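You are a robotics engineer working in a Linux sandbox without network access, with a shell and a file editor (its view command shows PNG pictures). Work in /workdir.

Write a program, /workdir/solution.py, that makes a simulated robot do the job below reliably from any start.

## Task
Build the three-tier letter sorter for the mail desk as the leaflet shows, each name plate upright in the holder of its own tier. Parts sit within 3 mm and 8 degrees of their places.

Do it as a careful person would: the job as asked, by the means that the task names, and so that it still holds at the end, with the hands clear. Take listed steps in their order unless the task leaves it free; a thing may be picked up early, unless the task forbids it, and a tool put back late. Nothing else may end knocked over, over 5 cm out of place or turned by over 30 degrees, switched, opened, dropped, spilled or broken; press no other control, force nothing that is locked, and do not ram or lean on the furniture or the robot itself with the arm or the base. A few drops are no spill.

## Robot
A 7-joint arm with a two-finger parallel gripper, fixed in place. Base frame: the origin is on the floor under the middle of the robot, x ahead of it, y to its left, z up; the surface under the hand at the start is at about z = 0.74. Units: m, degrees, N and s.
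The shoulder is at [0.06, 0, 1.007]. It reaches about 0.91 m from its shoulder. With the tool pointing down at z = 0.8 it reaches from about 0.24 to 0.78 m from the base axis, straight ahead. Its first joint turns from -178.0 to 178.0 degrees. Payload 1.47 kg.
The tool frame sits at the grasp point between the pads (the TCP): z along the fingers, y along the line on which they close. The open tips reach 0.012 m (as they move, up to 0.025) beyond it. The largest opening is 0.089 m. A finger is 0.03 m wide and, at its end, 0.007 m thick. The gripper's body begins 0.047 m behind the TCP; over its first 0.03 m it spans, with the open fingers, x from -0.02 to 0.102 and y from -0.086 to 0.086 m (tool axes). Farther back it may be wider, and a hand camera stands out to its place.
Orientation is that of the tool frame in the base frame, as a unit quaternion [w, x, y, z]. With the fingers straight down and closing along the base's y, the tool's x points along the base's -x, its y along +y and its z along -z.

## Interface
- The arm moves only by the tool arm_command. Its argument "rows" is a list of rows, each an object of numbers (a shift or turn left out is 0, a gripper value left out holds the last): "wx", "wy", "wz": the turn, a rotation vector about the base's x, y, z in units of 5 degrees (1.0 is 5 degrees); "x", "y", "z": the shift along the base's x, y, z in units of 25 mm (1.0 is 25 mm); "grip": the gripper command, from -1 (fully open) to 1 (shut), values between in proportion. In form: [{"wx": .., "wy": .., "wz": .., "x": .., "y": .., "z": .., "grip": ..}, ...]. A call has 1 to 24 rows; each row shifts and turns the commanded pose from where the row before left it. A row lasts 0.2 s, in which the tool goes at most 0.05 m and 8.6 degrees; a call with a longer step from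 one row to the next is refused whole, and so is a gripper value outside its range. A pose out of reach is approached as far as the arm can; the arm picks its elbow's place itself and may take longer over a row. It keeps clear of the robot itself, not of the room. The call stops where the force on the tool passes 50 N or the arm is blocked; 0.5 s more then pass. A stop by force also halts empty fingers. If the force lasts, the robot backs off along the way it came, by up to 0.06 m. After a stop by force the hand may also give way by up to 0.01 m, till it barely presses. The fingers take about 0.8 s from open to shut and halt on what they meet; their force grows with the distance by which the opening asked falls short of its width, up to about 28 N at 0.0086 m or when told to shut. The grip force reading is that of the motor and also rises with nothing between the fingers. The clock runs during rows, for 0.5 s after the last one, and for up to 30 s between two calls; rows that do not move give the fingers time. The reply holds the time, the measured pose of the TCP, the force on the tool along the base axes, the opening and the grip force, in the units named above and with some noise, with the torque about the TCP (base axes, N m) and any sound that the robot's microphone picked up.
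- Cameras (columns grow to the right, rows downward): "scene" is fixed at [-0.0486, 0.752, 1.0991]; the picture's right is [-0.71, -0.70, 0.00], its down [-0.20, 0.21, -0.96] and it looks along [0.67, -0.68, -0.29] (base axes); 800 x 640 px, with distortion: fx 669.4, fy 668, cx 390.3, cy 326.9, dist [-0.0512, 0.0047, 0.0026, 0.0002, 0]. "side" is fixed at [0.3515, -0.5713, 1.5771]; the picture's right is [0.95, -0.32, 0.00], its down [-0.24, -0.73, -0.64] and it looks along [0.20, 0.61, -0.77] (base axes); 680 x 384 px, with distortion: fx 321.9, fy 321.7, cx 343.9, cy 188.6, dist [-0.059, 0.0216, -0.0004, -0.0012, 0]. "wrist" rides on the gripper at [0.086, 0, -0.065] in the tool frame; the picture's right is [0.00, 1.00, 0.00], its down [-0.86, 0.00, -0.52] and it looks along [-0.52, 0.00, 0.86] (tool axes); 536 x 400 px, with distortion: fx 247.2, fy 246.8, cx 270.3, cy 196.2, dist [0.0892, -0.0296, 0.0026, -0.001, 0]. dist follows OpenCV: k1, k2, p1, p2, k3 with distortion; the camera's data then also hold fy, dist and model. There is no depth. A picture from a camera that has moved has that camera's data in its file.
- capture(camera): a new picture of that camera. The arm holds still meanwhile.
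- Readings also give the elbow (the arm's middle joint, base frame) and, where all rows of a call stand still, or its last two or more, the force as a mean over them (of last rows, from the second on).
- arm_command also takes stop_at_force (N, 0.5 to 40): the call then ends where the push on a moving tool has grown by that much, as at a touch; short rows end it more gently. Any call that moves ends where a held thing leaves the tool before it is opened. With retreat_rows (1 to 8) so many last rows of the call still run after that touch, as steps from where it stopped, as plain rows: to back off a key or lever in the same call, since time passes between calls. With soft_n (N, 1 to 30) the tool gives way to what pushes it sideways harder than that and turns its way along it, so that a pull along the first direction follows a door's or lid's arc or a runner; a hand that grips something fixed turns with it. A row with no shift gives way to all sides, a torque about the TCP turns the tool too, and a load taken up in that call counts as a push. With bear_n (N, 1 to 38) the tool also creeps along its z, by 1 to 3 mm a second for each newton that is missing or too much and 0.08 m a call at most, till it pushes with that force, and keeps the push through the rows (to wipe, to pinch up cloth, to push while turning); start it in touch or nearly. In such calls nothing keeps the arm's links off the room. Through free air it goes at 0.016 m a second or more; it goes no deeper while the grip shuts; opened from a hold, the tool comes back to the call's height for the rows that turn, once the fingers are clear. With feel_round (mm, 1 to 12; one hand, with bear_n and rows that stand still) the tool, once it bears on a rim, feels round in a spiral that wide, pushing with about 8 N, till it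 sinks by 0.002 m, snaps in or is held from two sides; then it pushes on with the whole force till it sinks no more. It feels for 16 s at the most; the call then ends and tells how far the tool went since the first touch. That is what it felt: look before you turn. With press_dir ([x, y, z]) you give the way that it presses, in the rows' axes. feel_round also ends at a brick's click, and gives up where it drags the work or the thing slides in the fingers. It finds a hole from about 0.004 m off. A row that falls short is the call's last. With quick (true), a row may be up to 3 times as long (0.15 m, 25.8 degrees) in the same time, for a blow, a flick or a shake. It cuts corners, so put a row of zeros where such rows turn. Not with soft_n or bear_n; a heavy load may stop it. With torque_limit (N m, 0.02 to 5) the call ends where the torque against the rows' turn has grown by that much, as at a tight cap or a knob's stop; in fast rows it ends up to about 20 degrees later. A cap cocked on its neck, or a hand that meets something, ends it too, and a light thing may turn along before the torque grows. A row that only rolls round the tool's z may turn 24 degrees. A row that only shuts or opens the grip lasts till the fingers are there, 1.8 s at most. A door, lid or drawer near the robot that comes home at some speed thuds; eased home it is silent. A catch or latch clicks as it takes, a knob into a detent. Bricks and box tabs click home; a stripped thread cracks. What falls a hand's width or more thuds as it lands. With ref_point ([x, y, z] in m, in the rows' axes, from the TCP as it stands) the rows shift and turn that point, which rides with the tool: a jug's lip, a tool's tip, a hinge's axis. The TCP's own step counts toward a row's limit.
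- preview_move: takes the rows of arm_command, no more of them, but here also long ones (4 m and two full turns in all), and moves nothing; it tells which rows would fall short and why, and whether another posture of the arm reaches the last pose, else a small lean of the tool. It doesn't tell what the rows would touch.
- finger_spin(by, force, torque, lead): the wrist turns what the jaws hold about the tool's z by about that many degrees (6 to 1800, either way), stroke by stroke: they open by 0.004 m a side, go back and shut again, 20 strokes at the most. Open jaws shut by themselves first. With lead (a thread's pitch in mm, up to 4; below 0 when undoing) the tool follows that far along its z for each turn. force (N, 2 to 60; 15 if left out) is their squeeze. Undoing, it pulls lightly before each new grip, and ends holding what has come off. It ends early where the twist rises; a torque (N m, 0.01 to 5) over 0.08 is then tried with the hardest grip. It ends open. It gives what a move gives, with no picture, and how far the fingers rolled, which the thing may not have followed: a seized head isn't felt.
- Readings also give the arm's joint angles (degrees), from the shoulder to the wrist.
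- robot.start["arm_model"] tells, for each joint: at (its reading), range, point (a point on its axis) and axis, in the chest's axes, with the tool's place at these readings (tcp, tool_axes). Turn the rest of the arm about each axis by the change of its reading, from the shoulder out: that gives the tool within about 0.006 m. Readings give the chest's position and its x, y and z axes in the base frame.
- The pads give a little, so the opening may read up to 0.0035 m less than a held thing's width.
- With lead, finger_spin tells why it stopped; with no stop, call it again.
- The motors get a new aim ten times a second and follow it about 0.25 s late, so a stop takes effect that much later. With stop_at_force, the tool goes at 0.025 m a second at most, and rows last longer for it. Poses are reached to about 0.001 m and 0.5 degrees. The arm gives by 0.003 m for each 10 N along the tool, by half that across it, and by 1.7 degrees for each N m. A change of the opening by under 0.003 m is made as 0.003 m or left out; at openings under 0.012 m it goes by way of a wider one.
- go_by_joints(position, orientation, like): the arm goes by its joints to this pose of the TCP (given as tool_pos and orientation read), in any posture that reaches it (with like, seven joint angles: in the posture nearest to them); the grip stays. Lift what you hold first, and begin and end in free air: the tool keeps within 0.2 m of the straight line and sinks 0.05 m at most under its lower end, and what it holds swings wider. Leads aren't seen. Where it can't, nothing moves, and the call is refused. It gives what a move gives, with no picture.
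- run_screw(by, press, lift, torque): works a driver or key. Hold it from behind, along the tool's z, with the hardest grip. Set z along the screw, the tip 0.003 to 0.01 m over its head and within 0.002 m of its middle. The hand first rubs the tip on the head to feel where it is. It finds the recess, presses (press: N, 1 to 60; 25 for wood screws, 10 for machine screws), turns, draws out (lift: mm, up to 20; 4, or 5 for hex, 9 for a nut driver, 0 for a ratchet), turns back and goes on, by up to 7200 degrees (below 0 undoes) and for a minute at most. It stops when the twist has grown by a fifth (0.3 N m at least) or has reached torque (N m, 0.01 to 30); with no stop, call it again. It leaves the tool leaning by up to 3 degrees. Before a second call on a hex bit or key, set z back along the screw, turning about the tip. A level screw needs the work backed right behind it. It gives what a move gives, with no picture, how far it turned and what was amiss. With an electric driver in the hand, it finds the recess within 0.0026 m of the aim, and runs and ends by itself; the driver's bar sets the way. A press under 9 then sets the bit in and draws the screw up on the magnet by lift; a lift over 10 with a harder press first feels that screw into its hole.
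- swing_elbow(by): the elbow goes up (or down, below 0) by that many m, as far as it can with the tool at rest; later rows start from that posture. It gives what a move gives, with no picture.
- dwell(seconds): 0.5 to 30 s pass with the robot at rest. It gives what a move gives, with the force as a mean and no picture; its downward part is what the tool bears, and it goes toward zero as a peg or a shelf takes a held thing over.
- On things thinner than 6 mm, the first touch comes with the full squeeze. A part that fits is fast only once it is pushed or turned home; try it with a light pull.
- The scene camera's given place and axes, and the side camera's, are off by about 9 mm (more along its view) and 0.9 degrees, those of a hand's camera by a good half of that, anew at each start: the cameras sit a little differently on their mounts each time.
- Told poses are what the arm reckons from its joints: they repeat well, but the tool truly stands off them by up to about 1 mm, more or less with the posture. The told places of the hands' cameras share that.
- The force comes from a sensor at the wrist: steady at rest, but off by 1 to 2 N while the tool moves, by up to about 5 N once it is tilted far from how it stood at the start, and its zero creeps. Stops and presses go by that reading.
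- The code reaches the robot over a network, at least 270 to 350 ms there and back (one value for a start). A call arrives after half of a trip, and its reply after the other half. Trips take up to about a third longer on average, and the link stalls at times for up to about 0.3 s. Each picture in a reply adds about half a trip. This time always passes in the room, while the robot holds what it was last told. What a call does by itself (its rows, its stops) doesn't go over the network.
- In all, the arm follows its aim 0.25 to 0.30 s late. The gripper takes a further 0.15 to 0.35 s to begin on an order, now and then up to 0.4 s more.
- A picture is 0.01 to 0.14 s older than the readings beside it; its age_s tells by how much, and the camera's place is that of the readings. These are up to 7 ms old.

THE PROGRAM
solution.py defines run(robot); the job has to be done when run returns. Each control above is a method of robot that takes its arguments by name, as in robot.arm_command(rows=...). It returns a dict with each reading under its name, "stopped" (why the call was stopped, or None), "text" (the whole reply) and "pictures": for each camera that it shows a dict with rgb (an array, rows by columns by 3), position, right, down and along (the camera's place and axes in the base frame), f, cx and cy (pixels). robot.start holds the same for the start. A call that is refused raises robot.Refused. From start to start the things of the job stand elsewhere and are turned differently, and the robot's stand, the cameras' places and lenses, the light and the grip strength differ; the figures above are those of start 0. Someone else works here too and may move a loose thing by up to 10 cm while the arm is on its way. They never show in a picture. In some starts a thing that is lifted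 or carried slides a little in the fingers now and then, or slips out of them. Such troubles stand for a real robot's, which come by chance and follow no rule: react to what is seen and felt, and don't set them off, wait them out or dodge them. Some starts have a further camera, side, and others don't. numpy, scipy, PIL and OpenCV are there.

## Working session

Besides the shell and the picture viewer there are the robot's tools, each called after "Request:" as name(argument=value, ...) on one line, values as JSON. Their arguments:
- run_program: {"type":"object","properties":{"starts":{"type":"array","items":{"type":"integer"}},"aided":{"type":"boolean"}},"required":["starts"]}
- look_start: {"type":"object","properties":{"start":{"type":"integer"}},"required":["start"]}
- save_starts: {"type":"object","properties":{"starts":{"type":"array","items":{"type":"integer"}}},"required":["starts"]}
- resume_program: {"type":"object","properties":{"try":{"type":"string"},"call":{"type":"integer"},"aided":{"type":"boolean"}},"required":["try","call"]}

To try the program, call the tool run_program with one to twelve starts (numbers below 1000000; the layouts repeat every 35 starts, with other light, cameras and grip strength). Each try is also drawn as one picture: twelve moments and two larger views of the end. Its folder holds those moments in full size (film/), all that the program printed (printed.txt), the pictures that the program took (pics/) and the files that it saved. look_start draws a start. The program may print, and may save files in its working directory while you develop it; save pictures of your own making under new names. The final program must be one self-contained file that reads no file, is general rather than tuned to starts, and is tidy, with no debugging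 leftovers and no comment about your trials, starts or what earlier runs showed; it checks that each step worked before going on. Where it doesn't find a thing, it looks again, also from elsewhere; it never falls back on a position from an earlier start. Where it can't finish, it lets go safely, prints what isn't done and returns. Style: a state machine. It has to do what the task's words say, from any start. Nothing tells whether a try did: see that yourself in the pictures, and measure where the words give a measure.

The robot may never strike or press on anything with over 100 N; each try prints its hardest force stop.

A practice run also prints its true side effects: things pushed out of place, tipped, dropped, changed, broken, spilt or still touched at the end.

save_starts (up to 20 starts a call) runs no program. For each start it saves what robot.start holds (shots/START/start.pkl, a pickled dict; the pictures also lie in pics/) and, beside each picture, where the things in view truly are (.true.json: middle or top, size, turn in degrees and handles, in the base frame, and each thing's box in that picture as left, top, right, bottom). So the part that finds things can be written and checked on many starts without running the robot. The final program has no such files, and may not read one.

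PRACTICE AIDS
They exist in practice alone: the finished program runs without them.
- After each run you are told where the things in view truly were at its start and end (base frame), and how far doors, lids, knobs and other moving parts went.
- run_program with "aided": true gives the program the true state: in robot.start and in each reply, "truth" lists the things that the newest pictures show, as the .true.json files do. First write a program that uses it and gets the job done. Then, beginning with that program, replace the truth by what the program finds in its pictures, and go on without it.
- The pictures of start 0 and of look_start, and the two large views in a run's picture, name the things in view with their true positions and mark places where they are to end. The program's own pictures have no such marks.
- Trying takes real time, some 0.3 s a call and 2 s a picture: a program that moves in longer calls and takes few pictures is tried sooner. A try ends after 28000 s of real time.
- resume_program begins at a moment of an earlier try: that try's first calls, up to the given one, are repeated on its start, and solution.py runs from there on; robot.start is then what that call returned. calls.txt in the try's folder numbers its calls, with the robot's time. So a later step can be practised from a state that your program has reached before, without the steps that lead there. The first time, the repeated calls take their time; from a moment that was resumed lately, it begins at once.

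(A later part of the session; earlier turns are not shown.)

```bash
cd /workdir && cat src/e_arm.py src/f_kit.py
```

```text
# ---------------------------------------------------------------- the arm

SHOULDER = np.array([0.06, 0.0, 1.007])
FULL_OPENING = 0.0888
FAST, STEADY, SLOW, CREEP = 45 * MM, 20 * MM, 4 * MM, 1.2 * MM  # the way gone in one row


def bearing(position):
    return np.degrees(np.arctan2(position[1] - SHOULDER[1], position[0] - SHOULDER[0]))


def wrist_turn(pose):
    """Turn of the hand from the middle of the last joint's range."""
    return wrap(yaw_of(pose) - bearing(pose[:3, 3]))


def reach_margin(pose):
    """How much farther the wrist could go out or in; below zero the pose is out of reach."""
    axis = pose[:3, 2]
    flange = pose[:3, 3] - 0.247 * axis - SHOULDER
    outward = flange - (0, 0, 0.15)
    distance = np.linalg.norm(flange - 0.076 * unit(outward - (outward @ axis) * axis))
    return min(0.64 - distance, distance - 0.13)


def blend(start, goal, share):
    """A pose between two others, reached without winding the wrist past its ends."""
    position = start[:3, 3] + share * (goal[:3, 3] - start[:3, 3])
    yaw = bearing(position) + wrist_turn(start) + share * (wrist_turn(goal) - wrist_turn(start))
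    first, last = (untwist(inv(hand_pose(pose[:3, 3], yaw_of(pose))) @ pose) for pose in (start, goal))
    return hand_pose(position, yaw) @ twist(first + share * (last - first))


def way_between(start, goal):
    """Shift and rotation vector along the base's axes."""
    return np.r_[goal[:3, 3] - start[:3, 3], untwist(goal @ inv(start))[3:]]


def moved(pose, way):
    result = twist(np.r_[0, 0, 0, way[3:]]) @ pose
    result[:3, 3] = pose[:3, 3] + way[:3]
    return result


class Arm:
    """Moves the tool through poses and keeps its latest readings."""

    def __init__(self, robot):
        self.robot = robot
        self.reply = robot.start
        self.camera = HandCamera(robot.start)

    @property
    def pose(self):
        return tool_pose(self.reply)

    @property
    def height(self):
        return self.reply["tool_pos"][2]

    @property
    def opening(self):
        return self.reply["grip_width"]

    @property
    def elbow_swing(self):
        return self.reply["joint angles"][2]

    @property
    def force(self):
        return np.array(self.reply["ft_force"])

    def look(self):
        return View(self.camera, self.robot.capture(camera="wrist")["pictures"]["wrist"], self.reply)

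    def move(self, *legs, opening=None, touch=None):
        """Runs (pose, pace) legs in straight lines.  True unless something stopped the tool."""
        rows, aims = [], [self.pose]
        for goal, pace in legs:
            way = way_between(aims[-1], goal)
            length = max(np.linalg.norm(way[:3]) / pace, np.degrees(np.linalg.norm(way[3:])) / min(8.4, 300 * pace))
            count = max(1, int(np.ceil(length - 1e-6)))
            values = np.r_[way[:3] / 0.025, np.degrees(way[3:]) / 5] / count
            for _ in range(count):
                rows.append(dict(zip(("x", "y", "z", "wx", "wy", "wz"), values.tolist())))
                aims.append(moved(aims[-1], way / count))
        if opening is not None:
            rows[0]["grip"] = self._grip_value(opening)
        options = {"stop_at_force": touch} if touch else {}
        for first in range(0, len(rows), 24):
            self.reply = self.robot.arm_command(rows=rows[first:first + 24], **options)
            short = np.linalg.norm(aims[min(first + 24, len(rows))][:3, 3] - self.pose[:3, 3])
            if self.reply["stopped"] or short > 8 * MM:
                return False
        return True

    def rise(self, *stages, **options):
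        """Goes straight up or down through (height over the present pose, pace) stages."""
        return self.move(*((shift(z=height) @ self.pose, pace) for height, pace in stages), **options)

    def align(self, goal, lever, tolerance):
        """Takes up what the joints fall short by, till points `lever` from the tool are in place.

        Short steps overshoot, since the joints stick and slip, so each is asked for only in part.
        """
        for _ in range(3):
            way = way_between(self.pose, goal)
            off, turned = np.linalg.norm(way[:2]), lever * np.linalg.norm(way[3:])
            if max(off, turned) < tolerance:
                break
            way[:2] *= max(0.5, 1 - 0.4 * MM / max(off, 0.1 * MM))
            way[2] *= abs(way[2]) > MM
            way[3:] *= 0.7 * (turned > tolerance)
            self.move((moved(self.pose, way), SLOW), (moved(self.pose, way), SLOW))

    def wobble(self, drop, radius, touch):
        """Goes down in small circles, which lets a pin slide over a chamfer where it would stick."""
        count = max(12, int(drop / (0.3 * MM)))
        legs = []
        for row in range(1, count + 1):
            swing, angle = radius * min(1, row / 2, (count - row) / 2), row * np.pi / 3
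            legs.append((shift(swing * np.cos(angle), swing * np.sin(angle), -drop * row / count) @ self.pose, SLOW))
        return self.move(*legs, touch=touch)

    def grip(self, opening):
        self.reply = self.robot.arm_command(rows=[{"grip": self._grip_value(opening)}])

    @staticmethod
    def _grip_value(opening):
        return float(np.clip(1 - 2 * opening / FULL_OPENING, -1, 1))

    def straighten(self, goal):
        """Goes to a pose in free air with the elbow over the arm, where reach and wrist range are largest."""
        x, y, z, w = Rotation.from_matrix(goal[:3, :3]).as_quat().tolist()
        posture = [float(bearing(goal[:3, 3])), 10, 0, 105, 0, 70, float(-wrist_turn(goal))]
        self.reply = self.robot.go_by_joints(position=goal[:3, 3].tolist(), orientation=[w, x, y, z], like=posture)


# ---------------------------------------------------------------- the kit and the leaflet

@dataclass(eq=False)
class Kind:
    """How parts of one kind look and how they are handled."""
    shape: Shape
    stored: Shape       # together with what it stands in on the board
    fallen: Shape
    face: np.ndarray    # points that show its colour
    width: float        # between the pads
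    opening: float      # of the fingers before the grasp
    depth: float        # how far it goes into its seat
    chamfer: float      # how far it goes in before it is guided
    lever: float        # from the grip to the farthest pin or hole
    grips: list         # where the pads take it when it is upright, x toward the camera
    pitches: tuple      # leans of the hand that still give a sound grip
    pinches: list       # (middle, closing axis, width) in millimetres, for when it has fallen over
    righting: tuple     # how far up its z axis it is pinched to stand it up again
    symmetries: list
    tumble: tuple       # after a fall: its usual turn about x, and the scatter of its turns about x, y and z
    play: np.ndarray    # how loosely its place in the fingers is known, in the tool's frame
    convincing: float   # the least support of a fit that shows it to be there


X, Y, Z = np.eye(3)
HALF_TURNS = [turn(z=yaw) for yaw in (0, 180)]
ALL_ROUND = [turn(z=yaw) for yaw in range(0, 360, 30)]

PLATES = Kind(
    PLATE, STANDING_PLATE, PLATE, face=grid(x=span(0.024, 0.012), z=(-0.003, 0.012))[:, :3],
    width=3 * MM, opening=20 * MM, depth=9 * MM, chamfer=2 * MM, lever=0.03,
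    grips=[shift(z=13 * MM) @ yaw for yaw in HALF_TURNS], pitches=(0, 10, -10),
    pinches=([((0, 0, z), X, 60) for z in (0, 9, -9)] + [((x, 0, 0), Z, 30) for x in (0, 20, -20)]
             + [((x, 0, z), Y, 3) for x in (0, 22, -22) for z in (8, -8)]),
    righting=(9,), symmetries=HALF_TURNS, tumble=(90, 45, 35, 180),
    play=spread(0.2, 0.4, 0.2, 0.1, 0.2, 0.05), convincing=0.5)
RISERS = Kind(
    RISER, STORED_RISER, RISER.gleaming(), face=grid(z=span(0.028, 0.014))[:, :3],
    width=15 * MM, opening=35 * MM, depth=16 * MM, chamfer=4 * MM, lever=0.04,
    grips=[shift(z=6 * MM) @ yaw for yaw in ALL_ROUND], pitches=(0, 10, 20, 30),
    pinches=[((0, 0, z), X, 15) for z in (0, 10, -10)] + [((0, 0, 0), Z, 72)],
    righting=(6, -6), symmetries=[yaw @ turn(x=flip) for yaw in ALL_ROUND for flip in (0, 180)],
    tumble=(90, 30, 0, 180), play=spread(0.5, 0.6, 0.5, 0.2, 0.5, 0.01), convincing=0.45)
HOOPS = Kind(
    HOOP, STORED_HOOP, HOOP.gleaming(), face=grid(x=span(0.06, 0.03), z=(0.059,))[:, :3],
    width=8 * MM, opening=30 * MM, depth=16 * MM, chamfer=4 * MM, lever=0.09,
    grips=[shift(z=57 * MM) @ yaw for yaw in HALF_TURNS], pitches=(0, 10, -10),
    pinches=[((x, 0, 59), None, 8) for x in (0, 15, -15, 30, -30)],
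    righting=(), symmetries=HALF_TURNS, tumble=(75, 40, 8, 25),
    play=spread(0.5, 0.6, 0.5, 2, 0.5, 0.3), convincing=0.45)
TIERS = Kind(
    TRAY, TRAY, TRAY, face=FLOOR_POINTS,
    width=3 * MM, opening=26 * MM, depth=16 * MM, chamfer=4 * MM, lever=0.12,
    grips=[shift(y=y * MM, z=21 * MM) @ yaw for y in (84.5, -84.5) for yaw in HALF_TURNS], pitches=(0, 10, -10),
    pinches=[], righting=(), symmetries=[np.eye(4)], tumble=(0, 14, 10, 12),
    play=spread(1, 0.6, 1, 3, 2, 0.5), convincing=0.4)
KINDS = {"plate": PLATES, "riser": RISERS, "hoop": HOOPS, "tier": TIERS}


@dataclass(eq=False)
class Part:
    name: str
    pose: np.ndarray
    shape: Shape        # as it looks where it is; a tier's includes the small parts put into it
    home: np.ndarray    # where the kit had it
    placed: bool = False

    @property
    def kind(self):
        return KINDS[self.name.split()[-1]]

    @property
    def colour(self):
        return self.name.split()[0] if " " in self.name else "steel"

    @property
    def hull(self):
        return apply(self.pose, self.shape.hull)


@dataclass(eq=False)
class Step:
    name: str           # of the part to put in
    tier: str           # that takes it
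    seat: np.ndarray    # in that tier's frame
    done: bool = False

    def __str__(self):
        return f"{self.name} onto the {self.tier}"


def leaflet_steps():
    steps = []
    for tier, plate, above in (("black", "red", "blue"), ("blue", "yellow", "white"), ("white", "green", None)):
        tier = f"{tier} tier"
        steps.append(Step(f"{plate} plate", tier, shift(-125.2 * MM, 0, 19 * MM) @ turn(z=90)))
        if above:
            steps += [Step("riser", tier, shift(x * MM, y * MM, 60 * MM)) for x, y in BOSSES]
            steps.append(Step(f"{above} tier", tier, shift(z=80 * MM)))
        else:
            steps += [Step("hoop", tier, shift(0, y * MM, 24 * MM)) for y in (94, -94)]
    return steps


# ---------------------------------------------------------------- the room

class Room:
    """A map of the heights of all that stands on the table."""
    CELL, CORNER, SIZE = 2 * MM, np.array([0.0, -0.75]), (500, 825)

    def __init__(self, heights=None):
        self.heights = np.full(self.SIZE, TABLE_Z, np.float32) if heights is None else heights
        self._widened = {0: self.heights}

    def _cells(self, points):
        return tuple(np.clip((points[:, :2] - self.CORNER) // self.CELL, 0, np.array(self.SIZE) - 1).astype(int).T)

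    def plus(self, *clouds):
        heights = self.heights.copy()
        for points in clouds:
            np.maximum.at(heights, self._cells(points), points[:, 2].astype(np.float32))
        return Room(heights)

    def plus_leaflet(self, back, middle):
        """The leaflet leans back from the line x = `back`, behind the kit."""
        x, y = (np.indices(self.SIZE) + 0.5) * self.CELL + self.CORNER[:, None, None]
        slope = TABLE_Z + np.clip(2.2 * (x - back), 0, 0.25) * (abs(y - middle) < 0.28)
        return Room(np.maximum(self.heights, slope.astype(np.float32)))

    def plus_boards(self, view):
        image, valid = view.from_above(BOARD_Z, self.CORNER + self.CELL / 2, self.SIZE, self.CELL)
        wood = cv2.erode(tint(image, "wood") * valid, np.ones((3, 3))).T > 0.5
        return Room(np.maximum(self.heights, np.float32(BOARD_Z) * wood))

    def intrusion(self, points, margin):
        """How far each point lies under the top of anything within `margin` of it."""
        if margin not in self._widened:
            disc = cv2.getStructuringElement(cv2.MORPH_ELLIPSE, (2 * round(margin / self.CELL) + 1,) * 2)
            self._widened[margin] = cv2.dilate(self.heights, disc)
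        return self._widened[margin][self._cells(points)] - points[:, 2]

    def strain(self, pose, opening):
        """How ill a tool pose suits the arm and the room; at some hundreds it cannot be used."""
        points = apply(pose, hand_shape(round(opening, 3)).hull)
        crowding = sum(weight * np.maximum(self.intrusion(points, margin), 0).sum()
                       for margin, weight in ((8 * MM, 300), (20 * MM, 10), (40 * MM, 1)))
        crowding += 3000 * np.maximum(self.intrusion(apply(pose, fingertips(opening)), 2 * MM) - 2 * MM, 0).sum()
        reach = min(reach_margin(pose), reach_margin(shift(z=0.06) @ pose))
        winding = abs(wrist_turn(pose))
        stretching = max(0, pose[:2, 2] @ unit(pose[:2, 3] - SHOULDER[:2]) - 0.5)
        return (crowding + (max(0, 0.03 - reach) / 0.003) ** 2 + 60 * stretching
                + winding / 90 + (max(0, winding - 135) / 3) ** 2)


# ---------------------------------------------------------------- finding a part that may lie anyhow

def agreement(views, edge_maps, part, poses):
    """How well edges and colours agree with a part at each of many poses; rough, and blind to what hides what."""
    points, tangents, offsets = part.kind.fallen.sketch(60)
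    face, scores = part.kind.face.astype(np.float32), []
    for chunk in np.array_split(poses.astype(np.float32), len(poses) // 4000 + 1):
        total = 0
        for view, edges in zip(views, edge_maps):
            to_camera = inv(view.pose).astype(np.float32) @ chunk
            axes, origin = to_camera[:, :3, :3].transpose(0, 2, 1), to_camera[:, None, :3, 3]
            local, along = points @ axes + origin, tangents @ axes
            normals = unit(along[..., 1::-1] * local[..., 2:] - local[..., 1::-1] * along[..., 2:]) * np.float32([-1, 1])
            local[..., :2] += normals * offsets
            total += np.clip((sample(edges, view.pixels(local)) * doubled(normals)).sum(2), -0.7, 0.7).mean(1)
            if part.kind is not TIERS:
                colours = sample(view.image, view.pixels(face @ axes + origin))
                total += (1 if part.kind is PLATES else 0.1) * tint(colours, part.colour).mean(1)
        scores.append(total / len(views))
    return np.concatenate(scores)


def scattered_poses(part, centre, scatter, room, random):
    """Poses in which a part may have come to rest; a fifth of them stand as it last did."""
    count, kind = 200000, part.kind
    askew = random.random(count) < 0.6
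    angles = random.normal(0, kind.tumble[1:], (count, 3)) * np.c_[askew, askew, np.ones(count)]
    angles += (kind.tumble[0], 0, yaw_of(part.pose))
    angles[:, 2] += 180 * random.integers(0, min(2, len(kind.symmetries)), count)
    poses = np.tile(part.pose, (count, 1, 1))
    poses[:, :2, 3] = centre[:2] + random.normal(0, scatter, (count, 2)) * random.uniform(0.3, 1, (count, 1))
    fallen, pushed = poses[count // 5:], poses[:count // 5]
    pushed[:, :3, :3] = Rotation.from_euler("z", random.normal(0, 10, (len(pushed), 1)), True).as_matrix() @ part.pose[:3, :3]
    fallen[:, :3, :3] = Rotation.from_euler("xyz", angles[count // 5:], True).as_matrix()
    fallen[:, :2, 3] -= fallen[:, :2, :3] @ kind.shape.hull.mean(0)
    ground = np.where(random.random(len(fallen)) < 0.5, fallen[:, 2, 3] + room.intrusion(fallen[:, :3, 3], 4 * MM),
                      random.uniform(TABLE_Z, BOARD_Z + 6 * MM, len(fallen)))
    underside = (fallen[:, 2, :3] @ kind.shape.hull[::len(kind.shape.hull) // 60].T).min(1)
    fallen[:, 2, 3] = ground - underside + askew[count // 5:] * random.exponential(5 * MM, len(fallen))
    return poses


def likely_poses(views, part, centre, scatter, room, known):
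    """Tries many poses at random and improves the best of them in ever finer steps."""
    random = np.random.default_rng(0)
    strange = [view.strange_edges(known) for view in views]
    poses = scattered_poses(part, centre, scatter, room, random)
    scores = agreement(views, [widen(edges, 3) for edges in strange], part, poses)
    hull = part.kind.shape.hull
    middle, levers = hull.mean(0), 1.5 * np.sqrt(hull.var(0).sum() - hull.var(0) + 0.01 ** 2)
    for keep, tries, step, blur in ((2000, 20, 4, 3), (800, 30, 3, 2), (250, 40, 2, 2), (80, 60, 1.3, 1.2), (60, 60, 0.8, 1.2)):
        twists = random.normal(0, step * MM, (keep * tries, 6)) / np.r_[1, 1, 1, levers]
        twists[::tries] = 0
        poses = np.repeat(poses[np.argsort(-scores)[:keep]], tries, 0) @ shift(*middle) @ twist(twists) @ shift(*-middle)
        scores = agreement(views, [widen(edges, blur) for edges in strange], part, poses)
        best = np.arange(keep) * tries + scores.reshape(keep, tries).argmax(1)
        poses, scores = poses[best], scores[best]
    return [result.pose for result in distinct([Fit(*pair, 1) for pair in zip(poses, scores)], 0, 0, 6 * MM)[:8]]


def has_colour(views, part, pose):
    if part.kind is TIERS:
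        return any(tray_colour(view, pose) == part.colour for view in views)
    return tint_at(views, part.colour, apply(pose, part.kind.face)[None]).mean() > 0.35


def lettering_is_up(views, pose, screens):
    """The lettering runs nearer to a plate's top edge than to its bottom edge."""
    face = grid(x=span(0.02, 0.001), z=span(0.011, 0.001))[:, :3]
    moment = 0
    for view in views:
        points = apply(pose, face)
        strokes = abs(np.diff(view.colours(points).mean(1).reshape(41, -1), axis=0))
        shown = view.shows(points, screens).reshape(41, -1)
        facing = abs(unit(view.pose[:3, 3] - pose[:3, 3]) @ pose[:3, 1])
        moment += facing * ((strokes * (shown[1:] & shown[:-1])) @ span(0.011, 0.001)).sum()
    return moment > 0


def find_loose(views, part, centre, scatter, room, others, seats):
    """The pose of a part near `centre` or in one of the `seats`, or None."""
    kind, known = part.kind, [(other.shape, other.pose) for other in others]
    screens = [(other.shape, other.pose) for other in others if other.kind is TIERS]
    fits = [fit(views, kind.shape if is_upright(pose) else kind.fallen, pose, spread(3, 3, 3, 5, 5, 5), screens)
            for pose in likely_poses(views, part, centre, scatter, room, known)]
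    fits += [locate(views, kind.shape, seat, spread(1, 1, 3, 3, 3, 1), grid(z=np.arange(17) * MM), screens) for seat in seats]
    fits = [result for result in fits if has_colour(views, part, result.pose) or any(gap(result.pose, seat) < 0.017 for seat in seats) and kind is RISERS]
    fits = [result for result in fits if all(gap(result.pose, other.pose) > 0.012 for other in others if other.kind is kind)]
    fits = distinct(fits, 100, kind.convincing + 0.05)
    if not fits:
        return None
    pose = fits[0].pose
    if kind is PLATES and not lettering_is_up(views, pose, screens):
        pose = pose @ turn(y=180)
    if kind is RISERS:
        axis = pose[:3, 2] * np.sign(pose[2, 2])
        pose = frame_at(pose[:3, 3], np.cross(axis, np.cross(UP + 1e-6 * X, axis)), axis)
    return pose
```

```bash
cd /workdir && cat src/g_task.py
```

```text
# ---------------------------------------------------------------- the state machine

class State(Enum):
    SURVEY = auto()
    CALIBRATE = auto()
    TAKE_STOCK = auto()
    CHOOSE = auto()
    SEARCH = auto()
    INSPECT = auto()
    GRASP = auto()
    AIM = auto()
    INSERT = auto()
    RELEASE = auto()
    VERIFY = auto()
    FINISH = auto()
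    GIVE_UP = auto()
    DONE = auto()


SURVEY_Z = 1.13
LOWEST_TRAVEL_Z = 0.835
CONVINCING = 0.55


def aloft(pose):
    """An easy pose of the hand high over the table, near the given one."""
    outward = pose[:2, 3] - SHOULDER[:2]
    x, y = SHOULDER[:2] + unit(outward) * np.clip(np.linalg.norm(outward), 0.3, 0.48)
    return hand_pose((x, y, SURVEY_Z), yaw_of(pose))


class Builder:
    def __init__(self, robot):
        self.arm = Arm(robot)
        self.steps = leaflet_steps()
        self.parts = []
        self.sightings = []
        self.part = None        # the one being worked on
        self.hold = None        # the tool's pose in that part's frame
        self.holding = False
        self.attempts = 0
        self.trouble = ""

    def run(self):
        state = State.SURVEY
        while state is not State.DONE:
            state = getattr(self, state.name.lower())()

    # ------------------------------------------------------------ what is known

    @property
    def step(self):
        return next((step for step in self.steps if step.part is None), None)

    def named(self, name):
        return next((part for part in self.parts if part.name == name), None)

    def seat(self):
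        return self.named(self.step.tier).pose @ self.step.seat

    def room(self, without=None):
        base = self.named("black tier")
        return Room([part for part in self.parts if part is not without], base and base.pose)

    def screens(self, without):
        return [(part.shape, part.pose) for part in self.parts if part is not without and part.kind is TIERS]

    def fail(self, trouble):
        self.trouble = trouble
        return State.GIVE_UP

    # ------------------------------------------------------------ moving and looking

    def travel(self, goal, opening=None):
        """Straight moves wind the elbow round, so the empty hand first unwinds it high over the table."""
        if not self.holding and abs(self.arm.elbow_swing) > 35:
            self.fly(aloft(self.arm.pose))
            self.arm.straighten(aloft(goal))
        return self.fly(goal, opening)

    def fly(self, goal, opening=None):
        """Takes the hand, and what it holds, to a pose over everything on the way."""
        start, hull, pace = self.arm.pose, hand_shape(max(self.arm.opening, opening or 0)).hull, FAST
        if self.holding:
            hull = np.vstack([hull, apply(inv(self.hold), self.part.shape.hull)])
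            pace = STEADY if self.part.kind is TIERS else FAST
        count = int(max(np.linalg.norm(goal[:2, 3] - start[:2, 3]) / (0.8 * pace),
                        abs(wrist_turn(goal) - wrist_turn(start)) / min(7, 250 * pace)) + 0.7)
        legs, last = [], start[2, 3]
        if count:
            room = self.room(without=self.part if self.holding else None)
            path = [blend(start, goal, share) for share in np.linspace(0, 1, count + 1)]
            needed = []
            for pose in path:
                points = apply(pose, hull)
                lift = max(room.intrusion(points, 28 * MM).max() + 15 * MM, LOWEST_TRAVEL_Z - points[:, 2].min(), 0)
                needed.append(pose[2, 3] + lift)
            heights = np.minimum(np.maximum.accumulate(needed), np.maximum.accumulate(needed[::-1])[::-1])
            legs = [(shift(z=height - pose[2, 3]) @ pose, pace) for pose, height in zip(path, heights)]
            last = heights[-1]
        return self.arm.move(*legs, (shift(z=np.clip(last - goal[2, 3], 0, 0.04)) @ goal, pace), (goal, STEADY), (goal, STEADY), opening=opening)

    def view_of(self, point, distance, yaw, pitch, opening=None):
        """A picture with `point` in its middle, from as nearly that distance and pitch as is safe."""
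        room, hull, options = self.room(), hand_shape(FULL_OPENING).hull, []
        for farther, more in itertools.product(np.arange(0, 0.25, 0.04), (0, 15, 30, 45, -15)):
            eye = hand_pose((0, 0, 0), yaw, pitch + more) @ self.arm.camera.mount
            pose = hand_pose(point - eye[:3, 3] - (distance + farther) * eye[:3, 2], yaw, pitch + more)
            options.append((room.strain(shift(z=-0.02) @ pose, hull) + 100 * farther + abs(more) / 3, pose))
        self.travel(min(options, key=lambda option: option[0])[1], opening)
        return self.arm.look()

    def refit(self, part, view, screens=()):
        """Measures a standing part anew, near where it was.  True if it is there."""
        result = locate([view], part.shape, level(part.pose), spread(2, 2, 0.7, 0.2, 0.2, 2),
                        grid(span(0.006, 0.001), span(0.006, 0.001), rz=(0,) if part.kind is RISERS else span(2, 1)),
                        [*self.screens(part), *screens])
        if result.support > part.kind.convincing and result.count > 30:
            part.pose = result.pose
            return True
        return False

    def sight_tier(self, part, view):
        """Adds a picture of a tier to those that measure the camera's mounting."""
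        result = locate([view], TRAY, part.pose, FLAT, grid(span(0.008, 0.002), span(0.008, 0.002), span(0.006, 0.003)))
        if result.support > CONVINCING:
            self.sightings.append((part.name, view, inv(view.pose) @ result.pose))
            self.adjust_camera()
        return result.support > CONVINCING

    def adjust_camera(self):
        tiers = [part for part in self.parts if part.kind is TIERS]
        rough = {}
        for tier in tiers:
            rough[tier.name] = level(tier.pose)
            rough[tier.name][2, 3] = TABLE_Z if tier.name == "black tier" else BOARD_Z
        poses = calibrate(self.arm.camera, self.sightings, rough)
        for tier in tiers:
            tier.pose = poses[tier.name]

    # ------------------------------------------------------------ the states

    def survey(self):
        """Finds the three tiers from high above."""
        self.arm.rise((SURVEY_Z - self.arm.height, FAST))
        found = []
        for number, (x, y) in enumerate([(0.5, 0.3), (0.52, 0.06), (0.5, -0.18), (0.38, -0.2), (0.38, 0.35), (0.6, 0.1)]):
            self.travel(hand_pose((x, y, SURVEY_Z), bearing((x, y)) / 2, 18))
            view = self.arm.look()
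            found += [(f"{colour} tier", view, result) for colour, result in find_trays(view, (x, y), 0.25).items()]
            best = {}
            for name, _, result in sorted(found, key=lambda entry: -entry[2].support):
                if all(gap(result.pose, pose) > 0.16 for pose in best.values()):
                    best.setdefault(name, result.pose)
            if number >= 2 and len(best) == 3:
                self.parts = [Part(name, pose, TRAY) for name, pose in best.items()]
                self.sightings = [(name, view, inv(view.pose) @ result.pose) for name, view, result in found
                                  if gap(result.pose @ shift(x=0.1), best[name] @ shift(x=0.1)) < 0.025]
                self.adjust_camera()
                return State.TAKE_STOCK
        return self.fail("not all three tiers were found")

    def take_stock(self):
        """Finds the small parts on the boards beside the base tier."""
        base = self.named("black tier")
        for tier in (self.named("white tier"), self.named("blue tier")):
            side = np.sign(tier.pose[1, 3] - base.pose[1, 3])
            centre = tier.pose[:3, 3] + (-0.03, 0.05 * side, 0.02)
            views = [self.view_of(centre, 0.3, bearing(centre) + swing * side, 12) for swing in (-60, 60)]
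            for view in views:
                self.sight_tier(tier, view)
            self.list_parts(views, centre, 0.27, {step.name for step in self.steps})
        return State.CALIBRATE

    def list_parts(self, views, centre, reach, names):
        for name in sorted(names):
            kind, place = KINDS[name.split()[-1]], (views, centre, reach, self.screens(None))
            if kind is TIERS:
                continue
            fits = (find_risers(*place) if kind is RISERS else find_hoops(*place) if kind is HOOPS
                    else find_plates(*place, name.split()[0]))
            self.parts += [Part(name, result.pose, kind.stored) for result in fits
                           if all(gap(result.pose, part.pose) > 0.02 for part in self.parts)]

    def calibrate(self):
        """Close pictures from opposite sides tell where the camera sits on the hand."""
        base = self.named("black tier")
        for yaw in (90, -90):
            self.sight_tier(base, self.view_of(base.pose[:3, 3] + (0, 0, 0.02), 0.19, yaw, 0))
        return State.CHOOSE

    def choose(self):
        """Picks the part for the leaflet's next step."""
        if self.step is None:
            return State.FINISH
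        spare = [part for part in self.parts if part.name == self.step.name and not part.placed]
        if not spare:
            return State.SEARCH
        next_tier = self.named("blue tier" if self.step.tier == "black tier" else "white tier")
        self.part = min(spare, key=lambda part: np.linalg.norm(part.pose[:2, 3] - SHOULDER[:2])
                        + (np.linalg.norm(part.pose[:2, 3] - next_tier.pose[:2, 3]) > 0.3))
        return State.INSPECT

    def search(self):
        name = self.step.name
        if self.part.name == name and self.part.kind is TIERS:
            for swing in (0, 60, -60):
                centre = self.part.pose[:3, 3]
                view = self.view_of(centre, 0.38, bearing(centre) + swing, 18, FULL_OPENING)
                result = find_trays(view, centre, 0.16).get(name.split()[0])
                if result:
                    self.parts.append(Part(name, result.pose, TRAY))
                    return State.CHOOSE
        return self.fail(f"no {self.step.name} was found")

    def place_options(self, room, hold):
        """(strain, tool pose) for each way round that the part may go into its seat."""
        kind = self.part.kind
        hull = hand_shape(kind.opening).hull
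        poses = [self.seat() @ turn(z=yaw) @ hold for yaw in kind.turns]
        return [(room.strain(pose, hull), pose) for pose in poses]

    def inspect(self):
        """Plans a grasp that also suits the seat, and measures the part from right above it."""
        part, kind, room = self.part, self.part.kind, self.room(without=self.part)
        hull, options = hand_shape(kind.opening).hull, []
        for grip, pitch in itertools.product(kind.grips, kind.pitches):
            hold = grip @ hand_pose((0, 0, 0), 0, pitch) @ shift(z=-PAD_CENTRE)
            options.append((room.strain(level(part.pose) @ hold, hull) + abs(pitch) / 4
                            + min(strain for strain, _ in self.place_options(room, hold)), hold))
        _, self.hold = min(options, key=lambda option: option[0])
        before = part.pose
        self.travel(shift(z=0.05) @ level(part.pose) @ self.hold, kind.opening)
        if not self.refit(part, self.arm.look()):
            self.parts.remove(part)
            return State.SEARCH
        return State.INSPECT if np.linalg.norm(part.pose[:3, 3] - before[:3, 3]) > 5 * MM else State.GRASP

    def grasp(self):
        arm, part, kind = self.arm, self.part, self.part.kind
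        goal = level(part.pose) @ self.hold
        if not arm.move((shift(z=0.04) @ goal, STEADY), (goal, 5 * MM), touch=8):
            return self.fail(f"the fingers did not get round the {part.name}")
        arm.align(goal, 0.03, 1 * MM)
        arm.grip(0)
        if abs(arm.opening - kind.width) > 2 * MM:
            return self.fail(f"the {part.name} is not in the fingers")
        measured = untwist(inv(self.hold) @ inv(level(part.pose)) @ arm.pose)
        self.hold = self.hold @ twist(measured * (1, 0, 1, 0, 1, 0))
        self.holding, part.shape = True, kind.shape
        arm.rise((4 * MM, SLOW), (25 * MM, 2 * SLOW))
        return State.AIM

    def aim(self):
        """Brings the part over its seat, and measures both it and the seat in one picture."""
        arm, part, kind, tier = self.arm, self.part, self.part.kind, self.named(self.step.tier)
        _, goal = min(self.place_options(self.room(without=part), self.hold), key=lambda option: option[0])
        inward = (0.08 if kind is TIERS else 0.03) * unit((tier.pose - goal)[:3, 3] * (1, 1, 0))
        self.travel(shift(*(np.array([0, 0, kind.depth + 0.015]) + inward)) @ goal)
        if arm.opening < kind.width - 2 * MM:
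            return self.fail(f"the {part.name} left the fingers")
        view = arm.look()
        slides = grid(y=span(0.001, 0.0005), ry=span(3, 0.5) if kind is TIERS else (0,),
                      rx=span(6, 0.5) if kind in (TIERS, HOOPS) else (0,))
        result = locate([view], part.shape, view.tool @ inv(self.hold), kind.play, slides, frame=self.hold)
        self.hold, part.pose = inv(result.pose) @ view.tool, result.pose
        if not self.refit(tier, view, [(part.shape, part.pose)]):
            return self.fail(f"the {tier.name} has moved")
        return State.INSERT

    def insert(self):
        arm, kind = self.arm, self.part.kind
        goal = min((self.seat() @ turn(z=yaw) @ self.hold for yaw in kind.turns),
                   key=lambda pose: np.linalg.norm(way_between(arm.pose, pose)))
        entry = shift(z=kind.depth + 2 * MM) @ goal
        if not arm.move((shift(z=6 * MM) @ entry, 2 * SLOW), (entry, SLOW), (entry, SLOW), touch=6):
            return self.fail("touched")
        arm.align(entry, kind.lever, 0.7 * MM)
        bottom, unloaded = goal[2, 3], arm.force
        guided = bottom + kind.depth - kind.chamfer
        for radius in (0.8 * MM, 1.2 * MM, 1.2 * MM, 1.6 * MM):
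            arm.wobble(min(max(arm.height - guided + 2 * MM, 3 * MM), arm.height - bottom), radius, touch=10)
            if arm.height < guided - MM:
                drop = arm.height - bottom
                arm.rise((min(0, 2 * MM - drop), 2 * CREEP), (-drop - MM, CREEP), touch=6)
                if arm.height < bottom + 2 * MM:
                    return State.RELEASE
            push = (arm.force - unloaded) * (1, 1, 0)
            nudge = 0.7 * MM * unit(push) * (np.linalg.norm(push) > 0.8)
            arm.move((shift(*nudge) @ shift(z=2.5 * MM) @ arm.pose, SLOW))
        self.attempts += 1
        arm.rise((entry[2, 3] + 0.012 - arm.height, SLOW))
        return State.AIM if self.attempts < 3 else self.fail(f"the {self.part.name} did not go in")

    def release(self):
        arm = self.arm
        arm.grip(self.part.kind.opening)
        self.holding, self.part.pose = False, arm.pose @ inv(self.hold)
        arm.rise((0.05, STEADY), (0.05, STEADY))
        return State.VERIFY

    def verify(self):
        part, tier, view = self.part, self.named(self.step.tier), self.arm.look()
        part.pose = self.seat()
        self.refit(part, view)
        part.placed, step, self.attempts = True, self.step, 0
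        step.part = part
        if part.kind is not TIERS:
            tier.shape = tier.shape.joined(part.shape, step.seat)
            self.parts.remove(part)
        return State.CHOOSE

    def finish(self):
        self.arm.rise((SURVEY_Z - self.arm.height, FAST))
        print("The letter sorter is built.")
        return State.DONE

    def give_up(self):
        print(f"Stopped: {self.trouble}. Not done: " + f"{self.step} and all that follows it.")
        return State.DONE


def run(robot):
    Builder(robot).run()
```

```bash
cd /workdir && cat devlog.py rp.py dr.py hunt.py dry.py st.py slips.py; ls runs; ls v
```

```text
import pickle as _pk, time as _tm, sys as _sys
_TRACE = []; _ARMED = [None]; _DROPS = {}; _LIFTS = [0]
def _note(*a): _TRACE.append(' '.join(str(x) for x in a))
def _f(v, k=1): return np.array2string(np.asarray(v) * k, precision=1, suppress_small=True, max_line_width=200)
_U = np.array([1e3, 1e3, 1e3, 57.3, 57.3, 57.3])
class _Logged:
    def __init__(s, robot, replay=None, upto=0):
        s._r = robot; s.replay = replay; s.upto = upto; s.start = replay[0][2] if replay else robot.start
        s.Refused = robot.Refused if robot else RuntimeError; s.log = [('start', {}, s.start, 0)]; s.t0 = _tm.time()
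    def __getattr__(s, name):
        def call(**k):
            n = len(s.log)
            if n <= s.upto:
                assert s.replay[n][0] == name, (n, name, s.replay[n][0])
                k, r = s.replay[n][1:3]
            elif s._r is None: raise StopIteration
            elif name == 'arm_command' and _ARMED[0] is not None:
                rows = k['rows']; m = min(int(_ARMED[0] * len(rows)), 14); _ARMED[0] = None
                rows = [dict(x) for x in rows[:m + 2]]; rows[min(m, len(rows) - 1)]['grip'] = 1 - 2 * (_B[0].arm.opening + 0.014) / 0.0888
                r = s._r.arm_command(rows=rows + [{'z': 0}] * 2 + [{'z': 0, 'grip': 1}] + [{'z': 0}] * 4)
                r['stopped'] = 'stopped: the held thing left the tool (made up)'
            else: r = getattr(s._r, name)(**k)
            s.log.append((name, k, r, _tm.time() - s.t0))
            if name == 'capture': _note(f'  #{n} capture')
            else: _note(f'  #{n}', name[:5], len(k.get('rows', ())), 't', r['t'], _f(r['tool_pos'], 1e3), 'F', r['ft_force'], 'w', round(r['grip_width'] * 1e3, 1), 'j3', r['joint angles'][2], (r['stopped'] or '')[:70])
            return r
        return call
_locate = locate
def locate(views, shape, guess, errors, twists, screens=(), blur=1.2, frame=np.eye(4)):
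    r = _locate(views, shape, guess, errors, twists, screens, blur, frame)
    who = _sys._getframe(1).f_code.co_name
    if _ROBOT[0] is None: return r
    if who != 'find_trays':
        _note(f'    {who} n={r.count} s={r.support:.2f} d', _f(untwist(inv(guess @ frame) @ r.pose @ frame) * _U), 'at', _f(r.pose[:3, 3], 1e3), round(yaw_of(r.pose), 1))
        _FITS.append((who, len(_ROBOT[0].log) - 1, views, shape, guess, r, screens))
    return r
_FITS, _ROBOT, _B = [], [None], [None]
def _wrap_state(name):
    f = getattr(Builder, name)
    def g(self):
        _B[0] = self; _note(name.upper(), self.step, f'[after call {len(_ROBOT[0].log) - 1}]'); return f(self)
    setattr(Builder, name, g)
for _s in State:
    if _s is not State.DONE: _wrap_state(_s.name.lower())
_run = run
def run(robot):
    _ROBOT[0] = r = _Logged(robot, _pk.load(open(_REPLAY[0] + '/log.pkl', 'rb')), _REPLAY[1]) if _REPLAY else _Logged(robot)
    try:
        _run(r)
    finally:
        _pk.dump(r.log, open('log.pkl', 'wb')); open('trace.txt', 'w').write('\n'.join(_TRACE) + '\n')
"""offline replay of a logged run with the present code"""
import io,contextlib,sys,glob,pickle,numpy as np,cv2
exec(''.join(open(f).read() for f in sorted(glob.glob('/workdir/src/*.py')))+open('/workdir/devlog.py').read())
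from mont import mont
np.set_printoptions(precision=2,suppress=True,linewidth=170)
FITS=_FITS;TRACE=_TRACE;U=_U
def replay(d,upto=None):
    L=pickle.load(open(d+'/log.pkl','rb'));_TRACE.clear();_FITS.clear()
    _ROBOT[0]=r=_Logged(None,L,upto or len(L)-1)
    try:
        with contextlib.redirect_stdout(io.StringIO()): _run(r)
    except (StopIteration,AssertionError) as e: print('replay ends',repr(e))
    return L,_B[0]
def draw(v,items,s=2,crop=None):
    im=cv2.resize(np.clip(v.image[...,::-1],0,255).astype(np.uint8),None,fx=s,fy=s,interpolation=cv2.INTER_CUBIC)
    for it,col in zip(items,[(0,0,255),(0,255,0),(255,255,0)]*9):
        P,_=v.outline(it[0],it[1],it[2] if len(it)>2 else ())
        for p in v.pixels(apply(inv(v.pose)@it[1],P)): cv2.circle(im,tuple(np.int32((p*s+(s-1)/2)*16)),8+3*s,col,-1,cv2.LINE_AA,4)
    return im if crop is None else im[crop[1]*s:crop[3]*s,crop[0]*s:crop[2]*s]
def show(call,s=2,crop=None):
    F=[f for f in _FITS if f[1]==call];return draw(F[0][2][-1],[(f[3],f[5].pose,f[6]) for f in F],s,crop)
if __name__=='__main__':
    replay(sys.argv[1],max(map(int,sys.argv[3:]))+1);ims=[show(int(c),int(sys.argv[2])) for c in sys.argv[3:]];mont(ims,min(2,len(ims)),1,'v/a.png',sys.argv[3:])
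from rp import *
def samples(dirs=('019_start107','019_start112','019_start99')):
    for d in dirs:
        L=pickle.load(open(f'runs/{d}/log.pkl','rb'));cam=HandCamera(L[0][2])
        for i,(name,P,ns,parts,err) in enumerate(pickle.load(open(f'runs/{d}/drops.pkl','rb'))):
            cam.error=err;V=[View(cam,L[n][2]['pictures']['wrist'],L[n-1][2]) for n in ns]
            key=lambda t:(t['name'],tuple(t['centre']))
            T={key(t):t for n in ns for t in L[n][2]['truth']}
            old=[np.array(t['centre']) for l in L[:ns[0]-1] for t in l[2].get('truth',[]) if t['name'].split()[-1]==name.split()[-1]]
            c=[t for t in T.values() if t['name'].endswith(name.split()[-1]) and (' ' not in name or t['name'].startswith(name.split()[0]))]
            fresh=[t for t in c if min(np.linalg.norm(o-t['centre']) for o in old)>.004] or c
            t=min(fresh,key=lambda t:np.linalg.norm(t['centre'][:2]-P[:2,3])) if fresh else None
            if t: t['others']=[x['centre'] for x in c if np.linalg.norm(np.subtract(x['centre'],t['centre']))>.012];t['moves']=np.ptp([x['centre'] for x in c if np.linalg.norm(np.subtract(x['centre'],t['centre']))<=.012],axis=0).max()
            yield f'{d[9:]}.{i}',name,P,V,[Part(n,p,KINDS[n.split()[-1]].stored if s else KINDS[n.split()[-1]].shape,p) for n,p,s in parts],t
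def crop(v,im,c,half,size=170):
    p=v.pixels(apply(inv(v.pose),np.array([c])))[0];d=np.linalg.norm(v.pose[:3,3]-c);h=half*v.camera.focal/d;s=im.shape[1]/v.image.shape[1]
    k=size/(2*h*s);return cv2.warpAffine(im,np.array([[k,0,size/2-k*(p[0]*s+(s-1)/2)],[0,k,size/2-k*(p[1]*s+(s-1)/2)]]),(size,size),flags=cv2.INTER_CUBIC)
if __name__=='__main__':
    ims=[];lab=[]
    for tag,name,P,V,parts,t in samples():
        if t is None: print(tag,name,'none');continue
        print(tag,name,'h',round(P[2,3],2),'d',round(np.linalg.norm(t['centre'][:2]-P[:2,3]),2),'z',t['centre'][2],'tilt',t['tilt'],end=' | ')
        v=V[1];ims.append(crop(v,draw(v,[],1),np.array(t['centre']),{'plate':.06,'riser':.07,'hoop':.12,'tier':.18}[name.split()[-1]]));lab.append(tag)
    mont(ims,7,1,'v/a.png',lab)
from dr import *
import time
G=find_loose.__globals__;_d=distinct;LAST=[]
def dd(fits,least,*a,**k):
    if least==100: LAST[:]=sorted(fits,key=lambda r:-r.support)
    return _d(fits,least,*a,**k)
G['distinct']=dd
for tag,name,P,V,parts,t in samples():
    k=name.split()[-1]
    if len(sys.argv)>1 and k not in sys.argv[1:]: continue
    t0=time.time();part=Part(name,P,KINDS[k].shape,P);others=parts+[Part(name,shift(*c),Shape(4),P) for c in t['others'] if k=='riser']
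    black=next(p for p in parts if p.name=='black tier')
    pose=find_loose(V,part,P[:3,3],.08 if k=='riser' else .04,Room().plus(*(p.hull for p in parts)),others,[black.pose@shift(x*MM,y*MM,.06) for x,y in BOSSES] if k=='riser' else [])
    if pose is None: print(tag,name,'none',[(round(r.support,2),r.count) for r in LAST[:2]]);continue
    c=apply(pose,{'hoop':(0,0,.0315),'tier':(-.005,0,.02)}.get(k,(0,0,0)));o=[x for x in LAST if gap(x.pose,pose)>.02]
    print(tag,k,f"{time.time()-t0:.0f}s",((c-t['centre'])*1e3).round(),f"tilt {np.degrees(np.arccos(pose[2,2])):.0f}/{t['tilt']} s {LAST[0].support:.2f} n {LAST[0].count}",f"| {o[0].support:.2f}" if o else '')
    if k=='plate':
        v=V[1];ims=G.setdefault('IMS',[]);pts=apply(pose@turn(z=180*(pose[:3,1]@(v.pose-pose)[:3,3]>0)),grid(x=span(.03,.0005),z=-span(.015,.0005))[:,:3])
        ims.append(np.ascontiguousarray(v.colours(pts).reshape(121,61,3).transpose(1,0,2)[...,::-1].clip(0,255).astype(np.uint8)))
if 'IMS' in G: cv2.imwrite('v/a.png',np.hstack(G['IMS']))
from dev import *
class Fake:
    def __init__(s,st): s.start=st; s.T=tool_pose(st); s.w=0.0888; s.t=0; s.minreach=1; s.maxturn=0
    def rep(s):
        x,y,z,w=Rotation.from_matrix(s.T[:3,:3]).as_quat()
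        return dict(tool_pos=s.T[:3,3].tolist(),orientation=[w,x,y,z],grip_width=s.w,stopped=None,ft_force=[0,0,0],**{'joint angles':[0]*7})
    def arm_command(s,rows,**k):
        assert 1<=len(rows)<=24
        for r in rows:
            v=np.r_[[r.get(a,0)*.025 for a in'xyz'],np.radians([r.get('w'+a,0)*5 for a in'xyz'])]
            assert np.linalg.norm(v[:3])<=.05 and np.linalg.norm(v[3:])<=np.radians(8.6)
            s.T=moved(s.T,v); s.minreach=min(s.minreach,reach_margin(s.T)); s.maxturn=max(s.maxturn,abs(wrist_turn(s.T)))
            if 'grip' in r: s.w=(1-r['grip'])/2*.0888 if r['grip']<1 else s.b.part.kind.width
        s.t+=.2*len(rows)+.9
        return s.rep()
def locate(views,shape,guess,*a,**k): return Fit(guess,.8,200)
import dev; dev.locate=locate
class VV: pass
def setup(s):
    st=pickle.load(open(f'shots/{s}/start.pkl','rb'));F=Fake(st);F.T=hand_pose((.5,.1,1.1),0);st.update(F.rep());b=Builder(F);F.b=b
    def look(): v=VV();v.tool=F.T;return v
    b.arm.look=look
    for t in truth(s):
        n=t['name'].split();c=t['centre']
        if n[-1]=='tier': P=Part(n[0]+' tier',true_tray(t),TRAY)
        elif n[-1]=='riser': P=Part('riser',shift(*c),STORED_RISER)
        elif n[-1]=='hoop': P=Part('hoop',shift(*c[:2],.75)@turn(z=t['yaw']+90),STORED_HOOP)
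        else: P=Part(n[0]+' plate',shift(*c)@turn(z=t['yaw']+(90 if t['size'][0]<.01 else 0)),STANDING_PLATE)
        b.parts.append(P)
    return F,b
if __name__=='__main__':
  for s in map(int,sys.argv[1:]):
    F,b=setup(s);state=State.CHOOSE;out=[];t0=time.time()
    while state is not State.DONE and state is not State.FINISH:
        if state in(State.GRASP,State.INSERT):
            T=b.arm.pose;T=shift(z=-.05 if state is State.GRASP else -.015-b.part.kind.depth)@T
            out.append((b.part.name[:1]+b.part.name.split()[-1][0]+':' if state is State.GRASP else '>')+f"{yaw_of(T):.0f}"+(f"/{lean_of(T):.0f}" if lean_of(T)>1 and state is State.GRASP else '')+(f"({x:.0f})" if (x:=b.room(b.part).strain(T,hand_shape(b.part.kind.opening).hull))>8 else ''))
        state=getattr(b,state.name.lower())()
    print(s,len(truth(s)),f"t{F.t:.0f} cpu{time.time()-t0:.0f} r{F.minreach*1e3:.0f} w{F.maxturn:.0f}",' '.join(out).replace(' >','>'))
"""digest of runs: in-hand corrections, weak fits, stops"""
import sys,re,glob
for d in sys.argv[1:]:
    T=open(d+'/trace.txt').read().split('\n');print('==',d,open(d+'/printed.txt').read().strip()[-200:]);st='';n=0
    for l in T:
        if re.match('[A-Z]',l):
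            if l.split()[0]==st.split(' ')[0] or l.startswith(('SEARCH','GIVE','RECOV')) or (l.startswith('AIM') and st.startswith('INSERT')): print('  ',l)
            st=l
        m=re.match(r'    (\w+) n=(\d+) s=([\d.]+) d \[(.*?)\]',l)
        if m:
            v=[abs(float(x)) for x in m[4].split()]
            if float(m[3])<.58 or (m[1]!='sight_tier' and max(v)>(1.5 if m[1]=='aim' else 2.5)): print('  ',st[:22],st.split()[-1],l.strip()[:64])
"""true place of the held part against the program's belief, at each AIM picture of aided runs"""
from rp import *
for d in sys.argv[1:]:
    L=pickle.load(open(d+'/log.pkl','rb'));T=open(d+'/trace.txt').read().split('\n');out=[]
    for i,l in enumerate(T):
        if l.startswith('    aim'):
            import re
            n=int(re.search(r'#(\d+)',T[i-1])[1]);at=np.array(re.search(r'at \[(.*?)\]',l)[1].split(),float)
            what=[x for x in T[:i] if x.startswith('AIM')][-1].split(' onto')[0].split()[-1]
            c=[t for t in L[n][2].get('truth',[]) if t['name'].endswith(what)]
            at[2]+={'tier':20,'hoop':31.5}.get(what,0)
            if c:
                t=min(c,key=lambda t:np.linalg.norm(np.array(t['centre'])*1e3-at));e=np.array(t['centre'])*1e3-at
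                if what=='tier': e[:2]=np.linalg.norm(e[:2])-5,0
                if abs(e).max()>1.8 or t.get('tilt',0)>1.5: out.append(f"{n} {what} {e.round(1)} tilt {t.get('tilt')} s{l.split('s=')[1][:4]}")
    print(d,out)
002_start1
004_start14
005_start3
006_start3
007_start0
007_start11
007_start13
007_start19
007_start28
007_start4
008_start38
009_start38
009_start39
010_start38
010_start39
011_start39
012_start39
013_start38
014_start38
014_start39
015_start39
016_start35
016_start48
016_start55
016_start60
016_start64
016_start68
017_start35
018_start103
018_start106
018_start107
018_start110
018_start111
018_start112
018_start70
018_start99
019_start107
019_start112
019_start99
a.png
b.png
c.png
```

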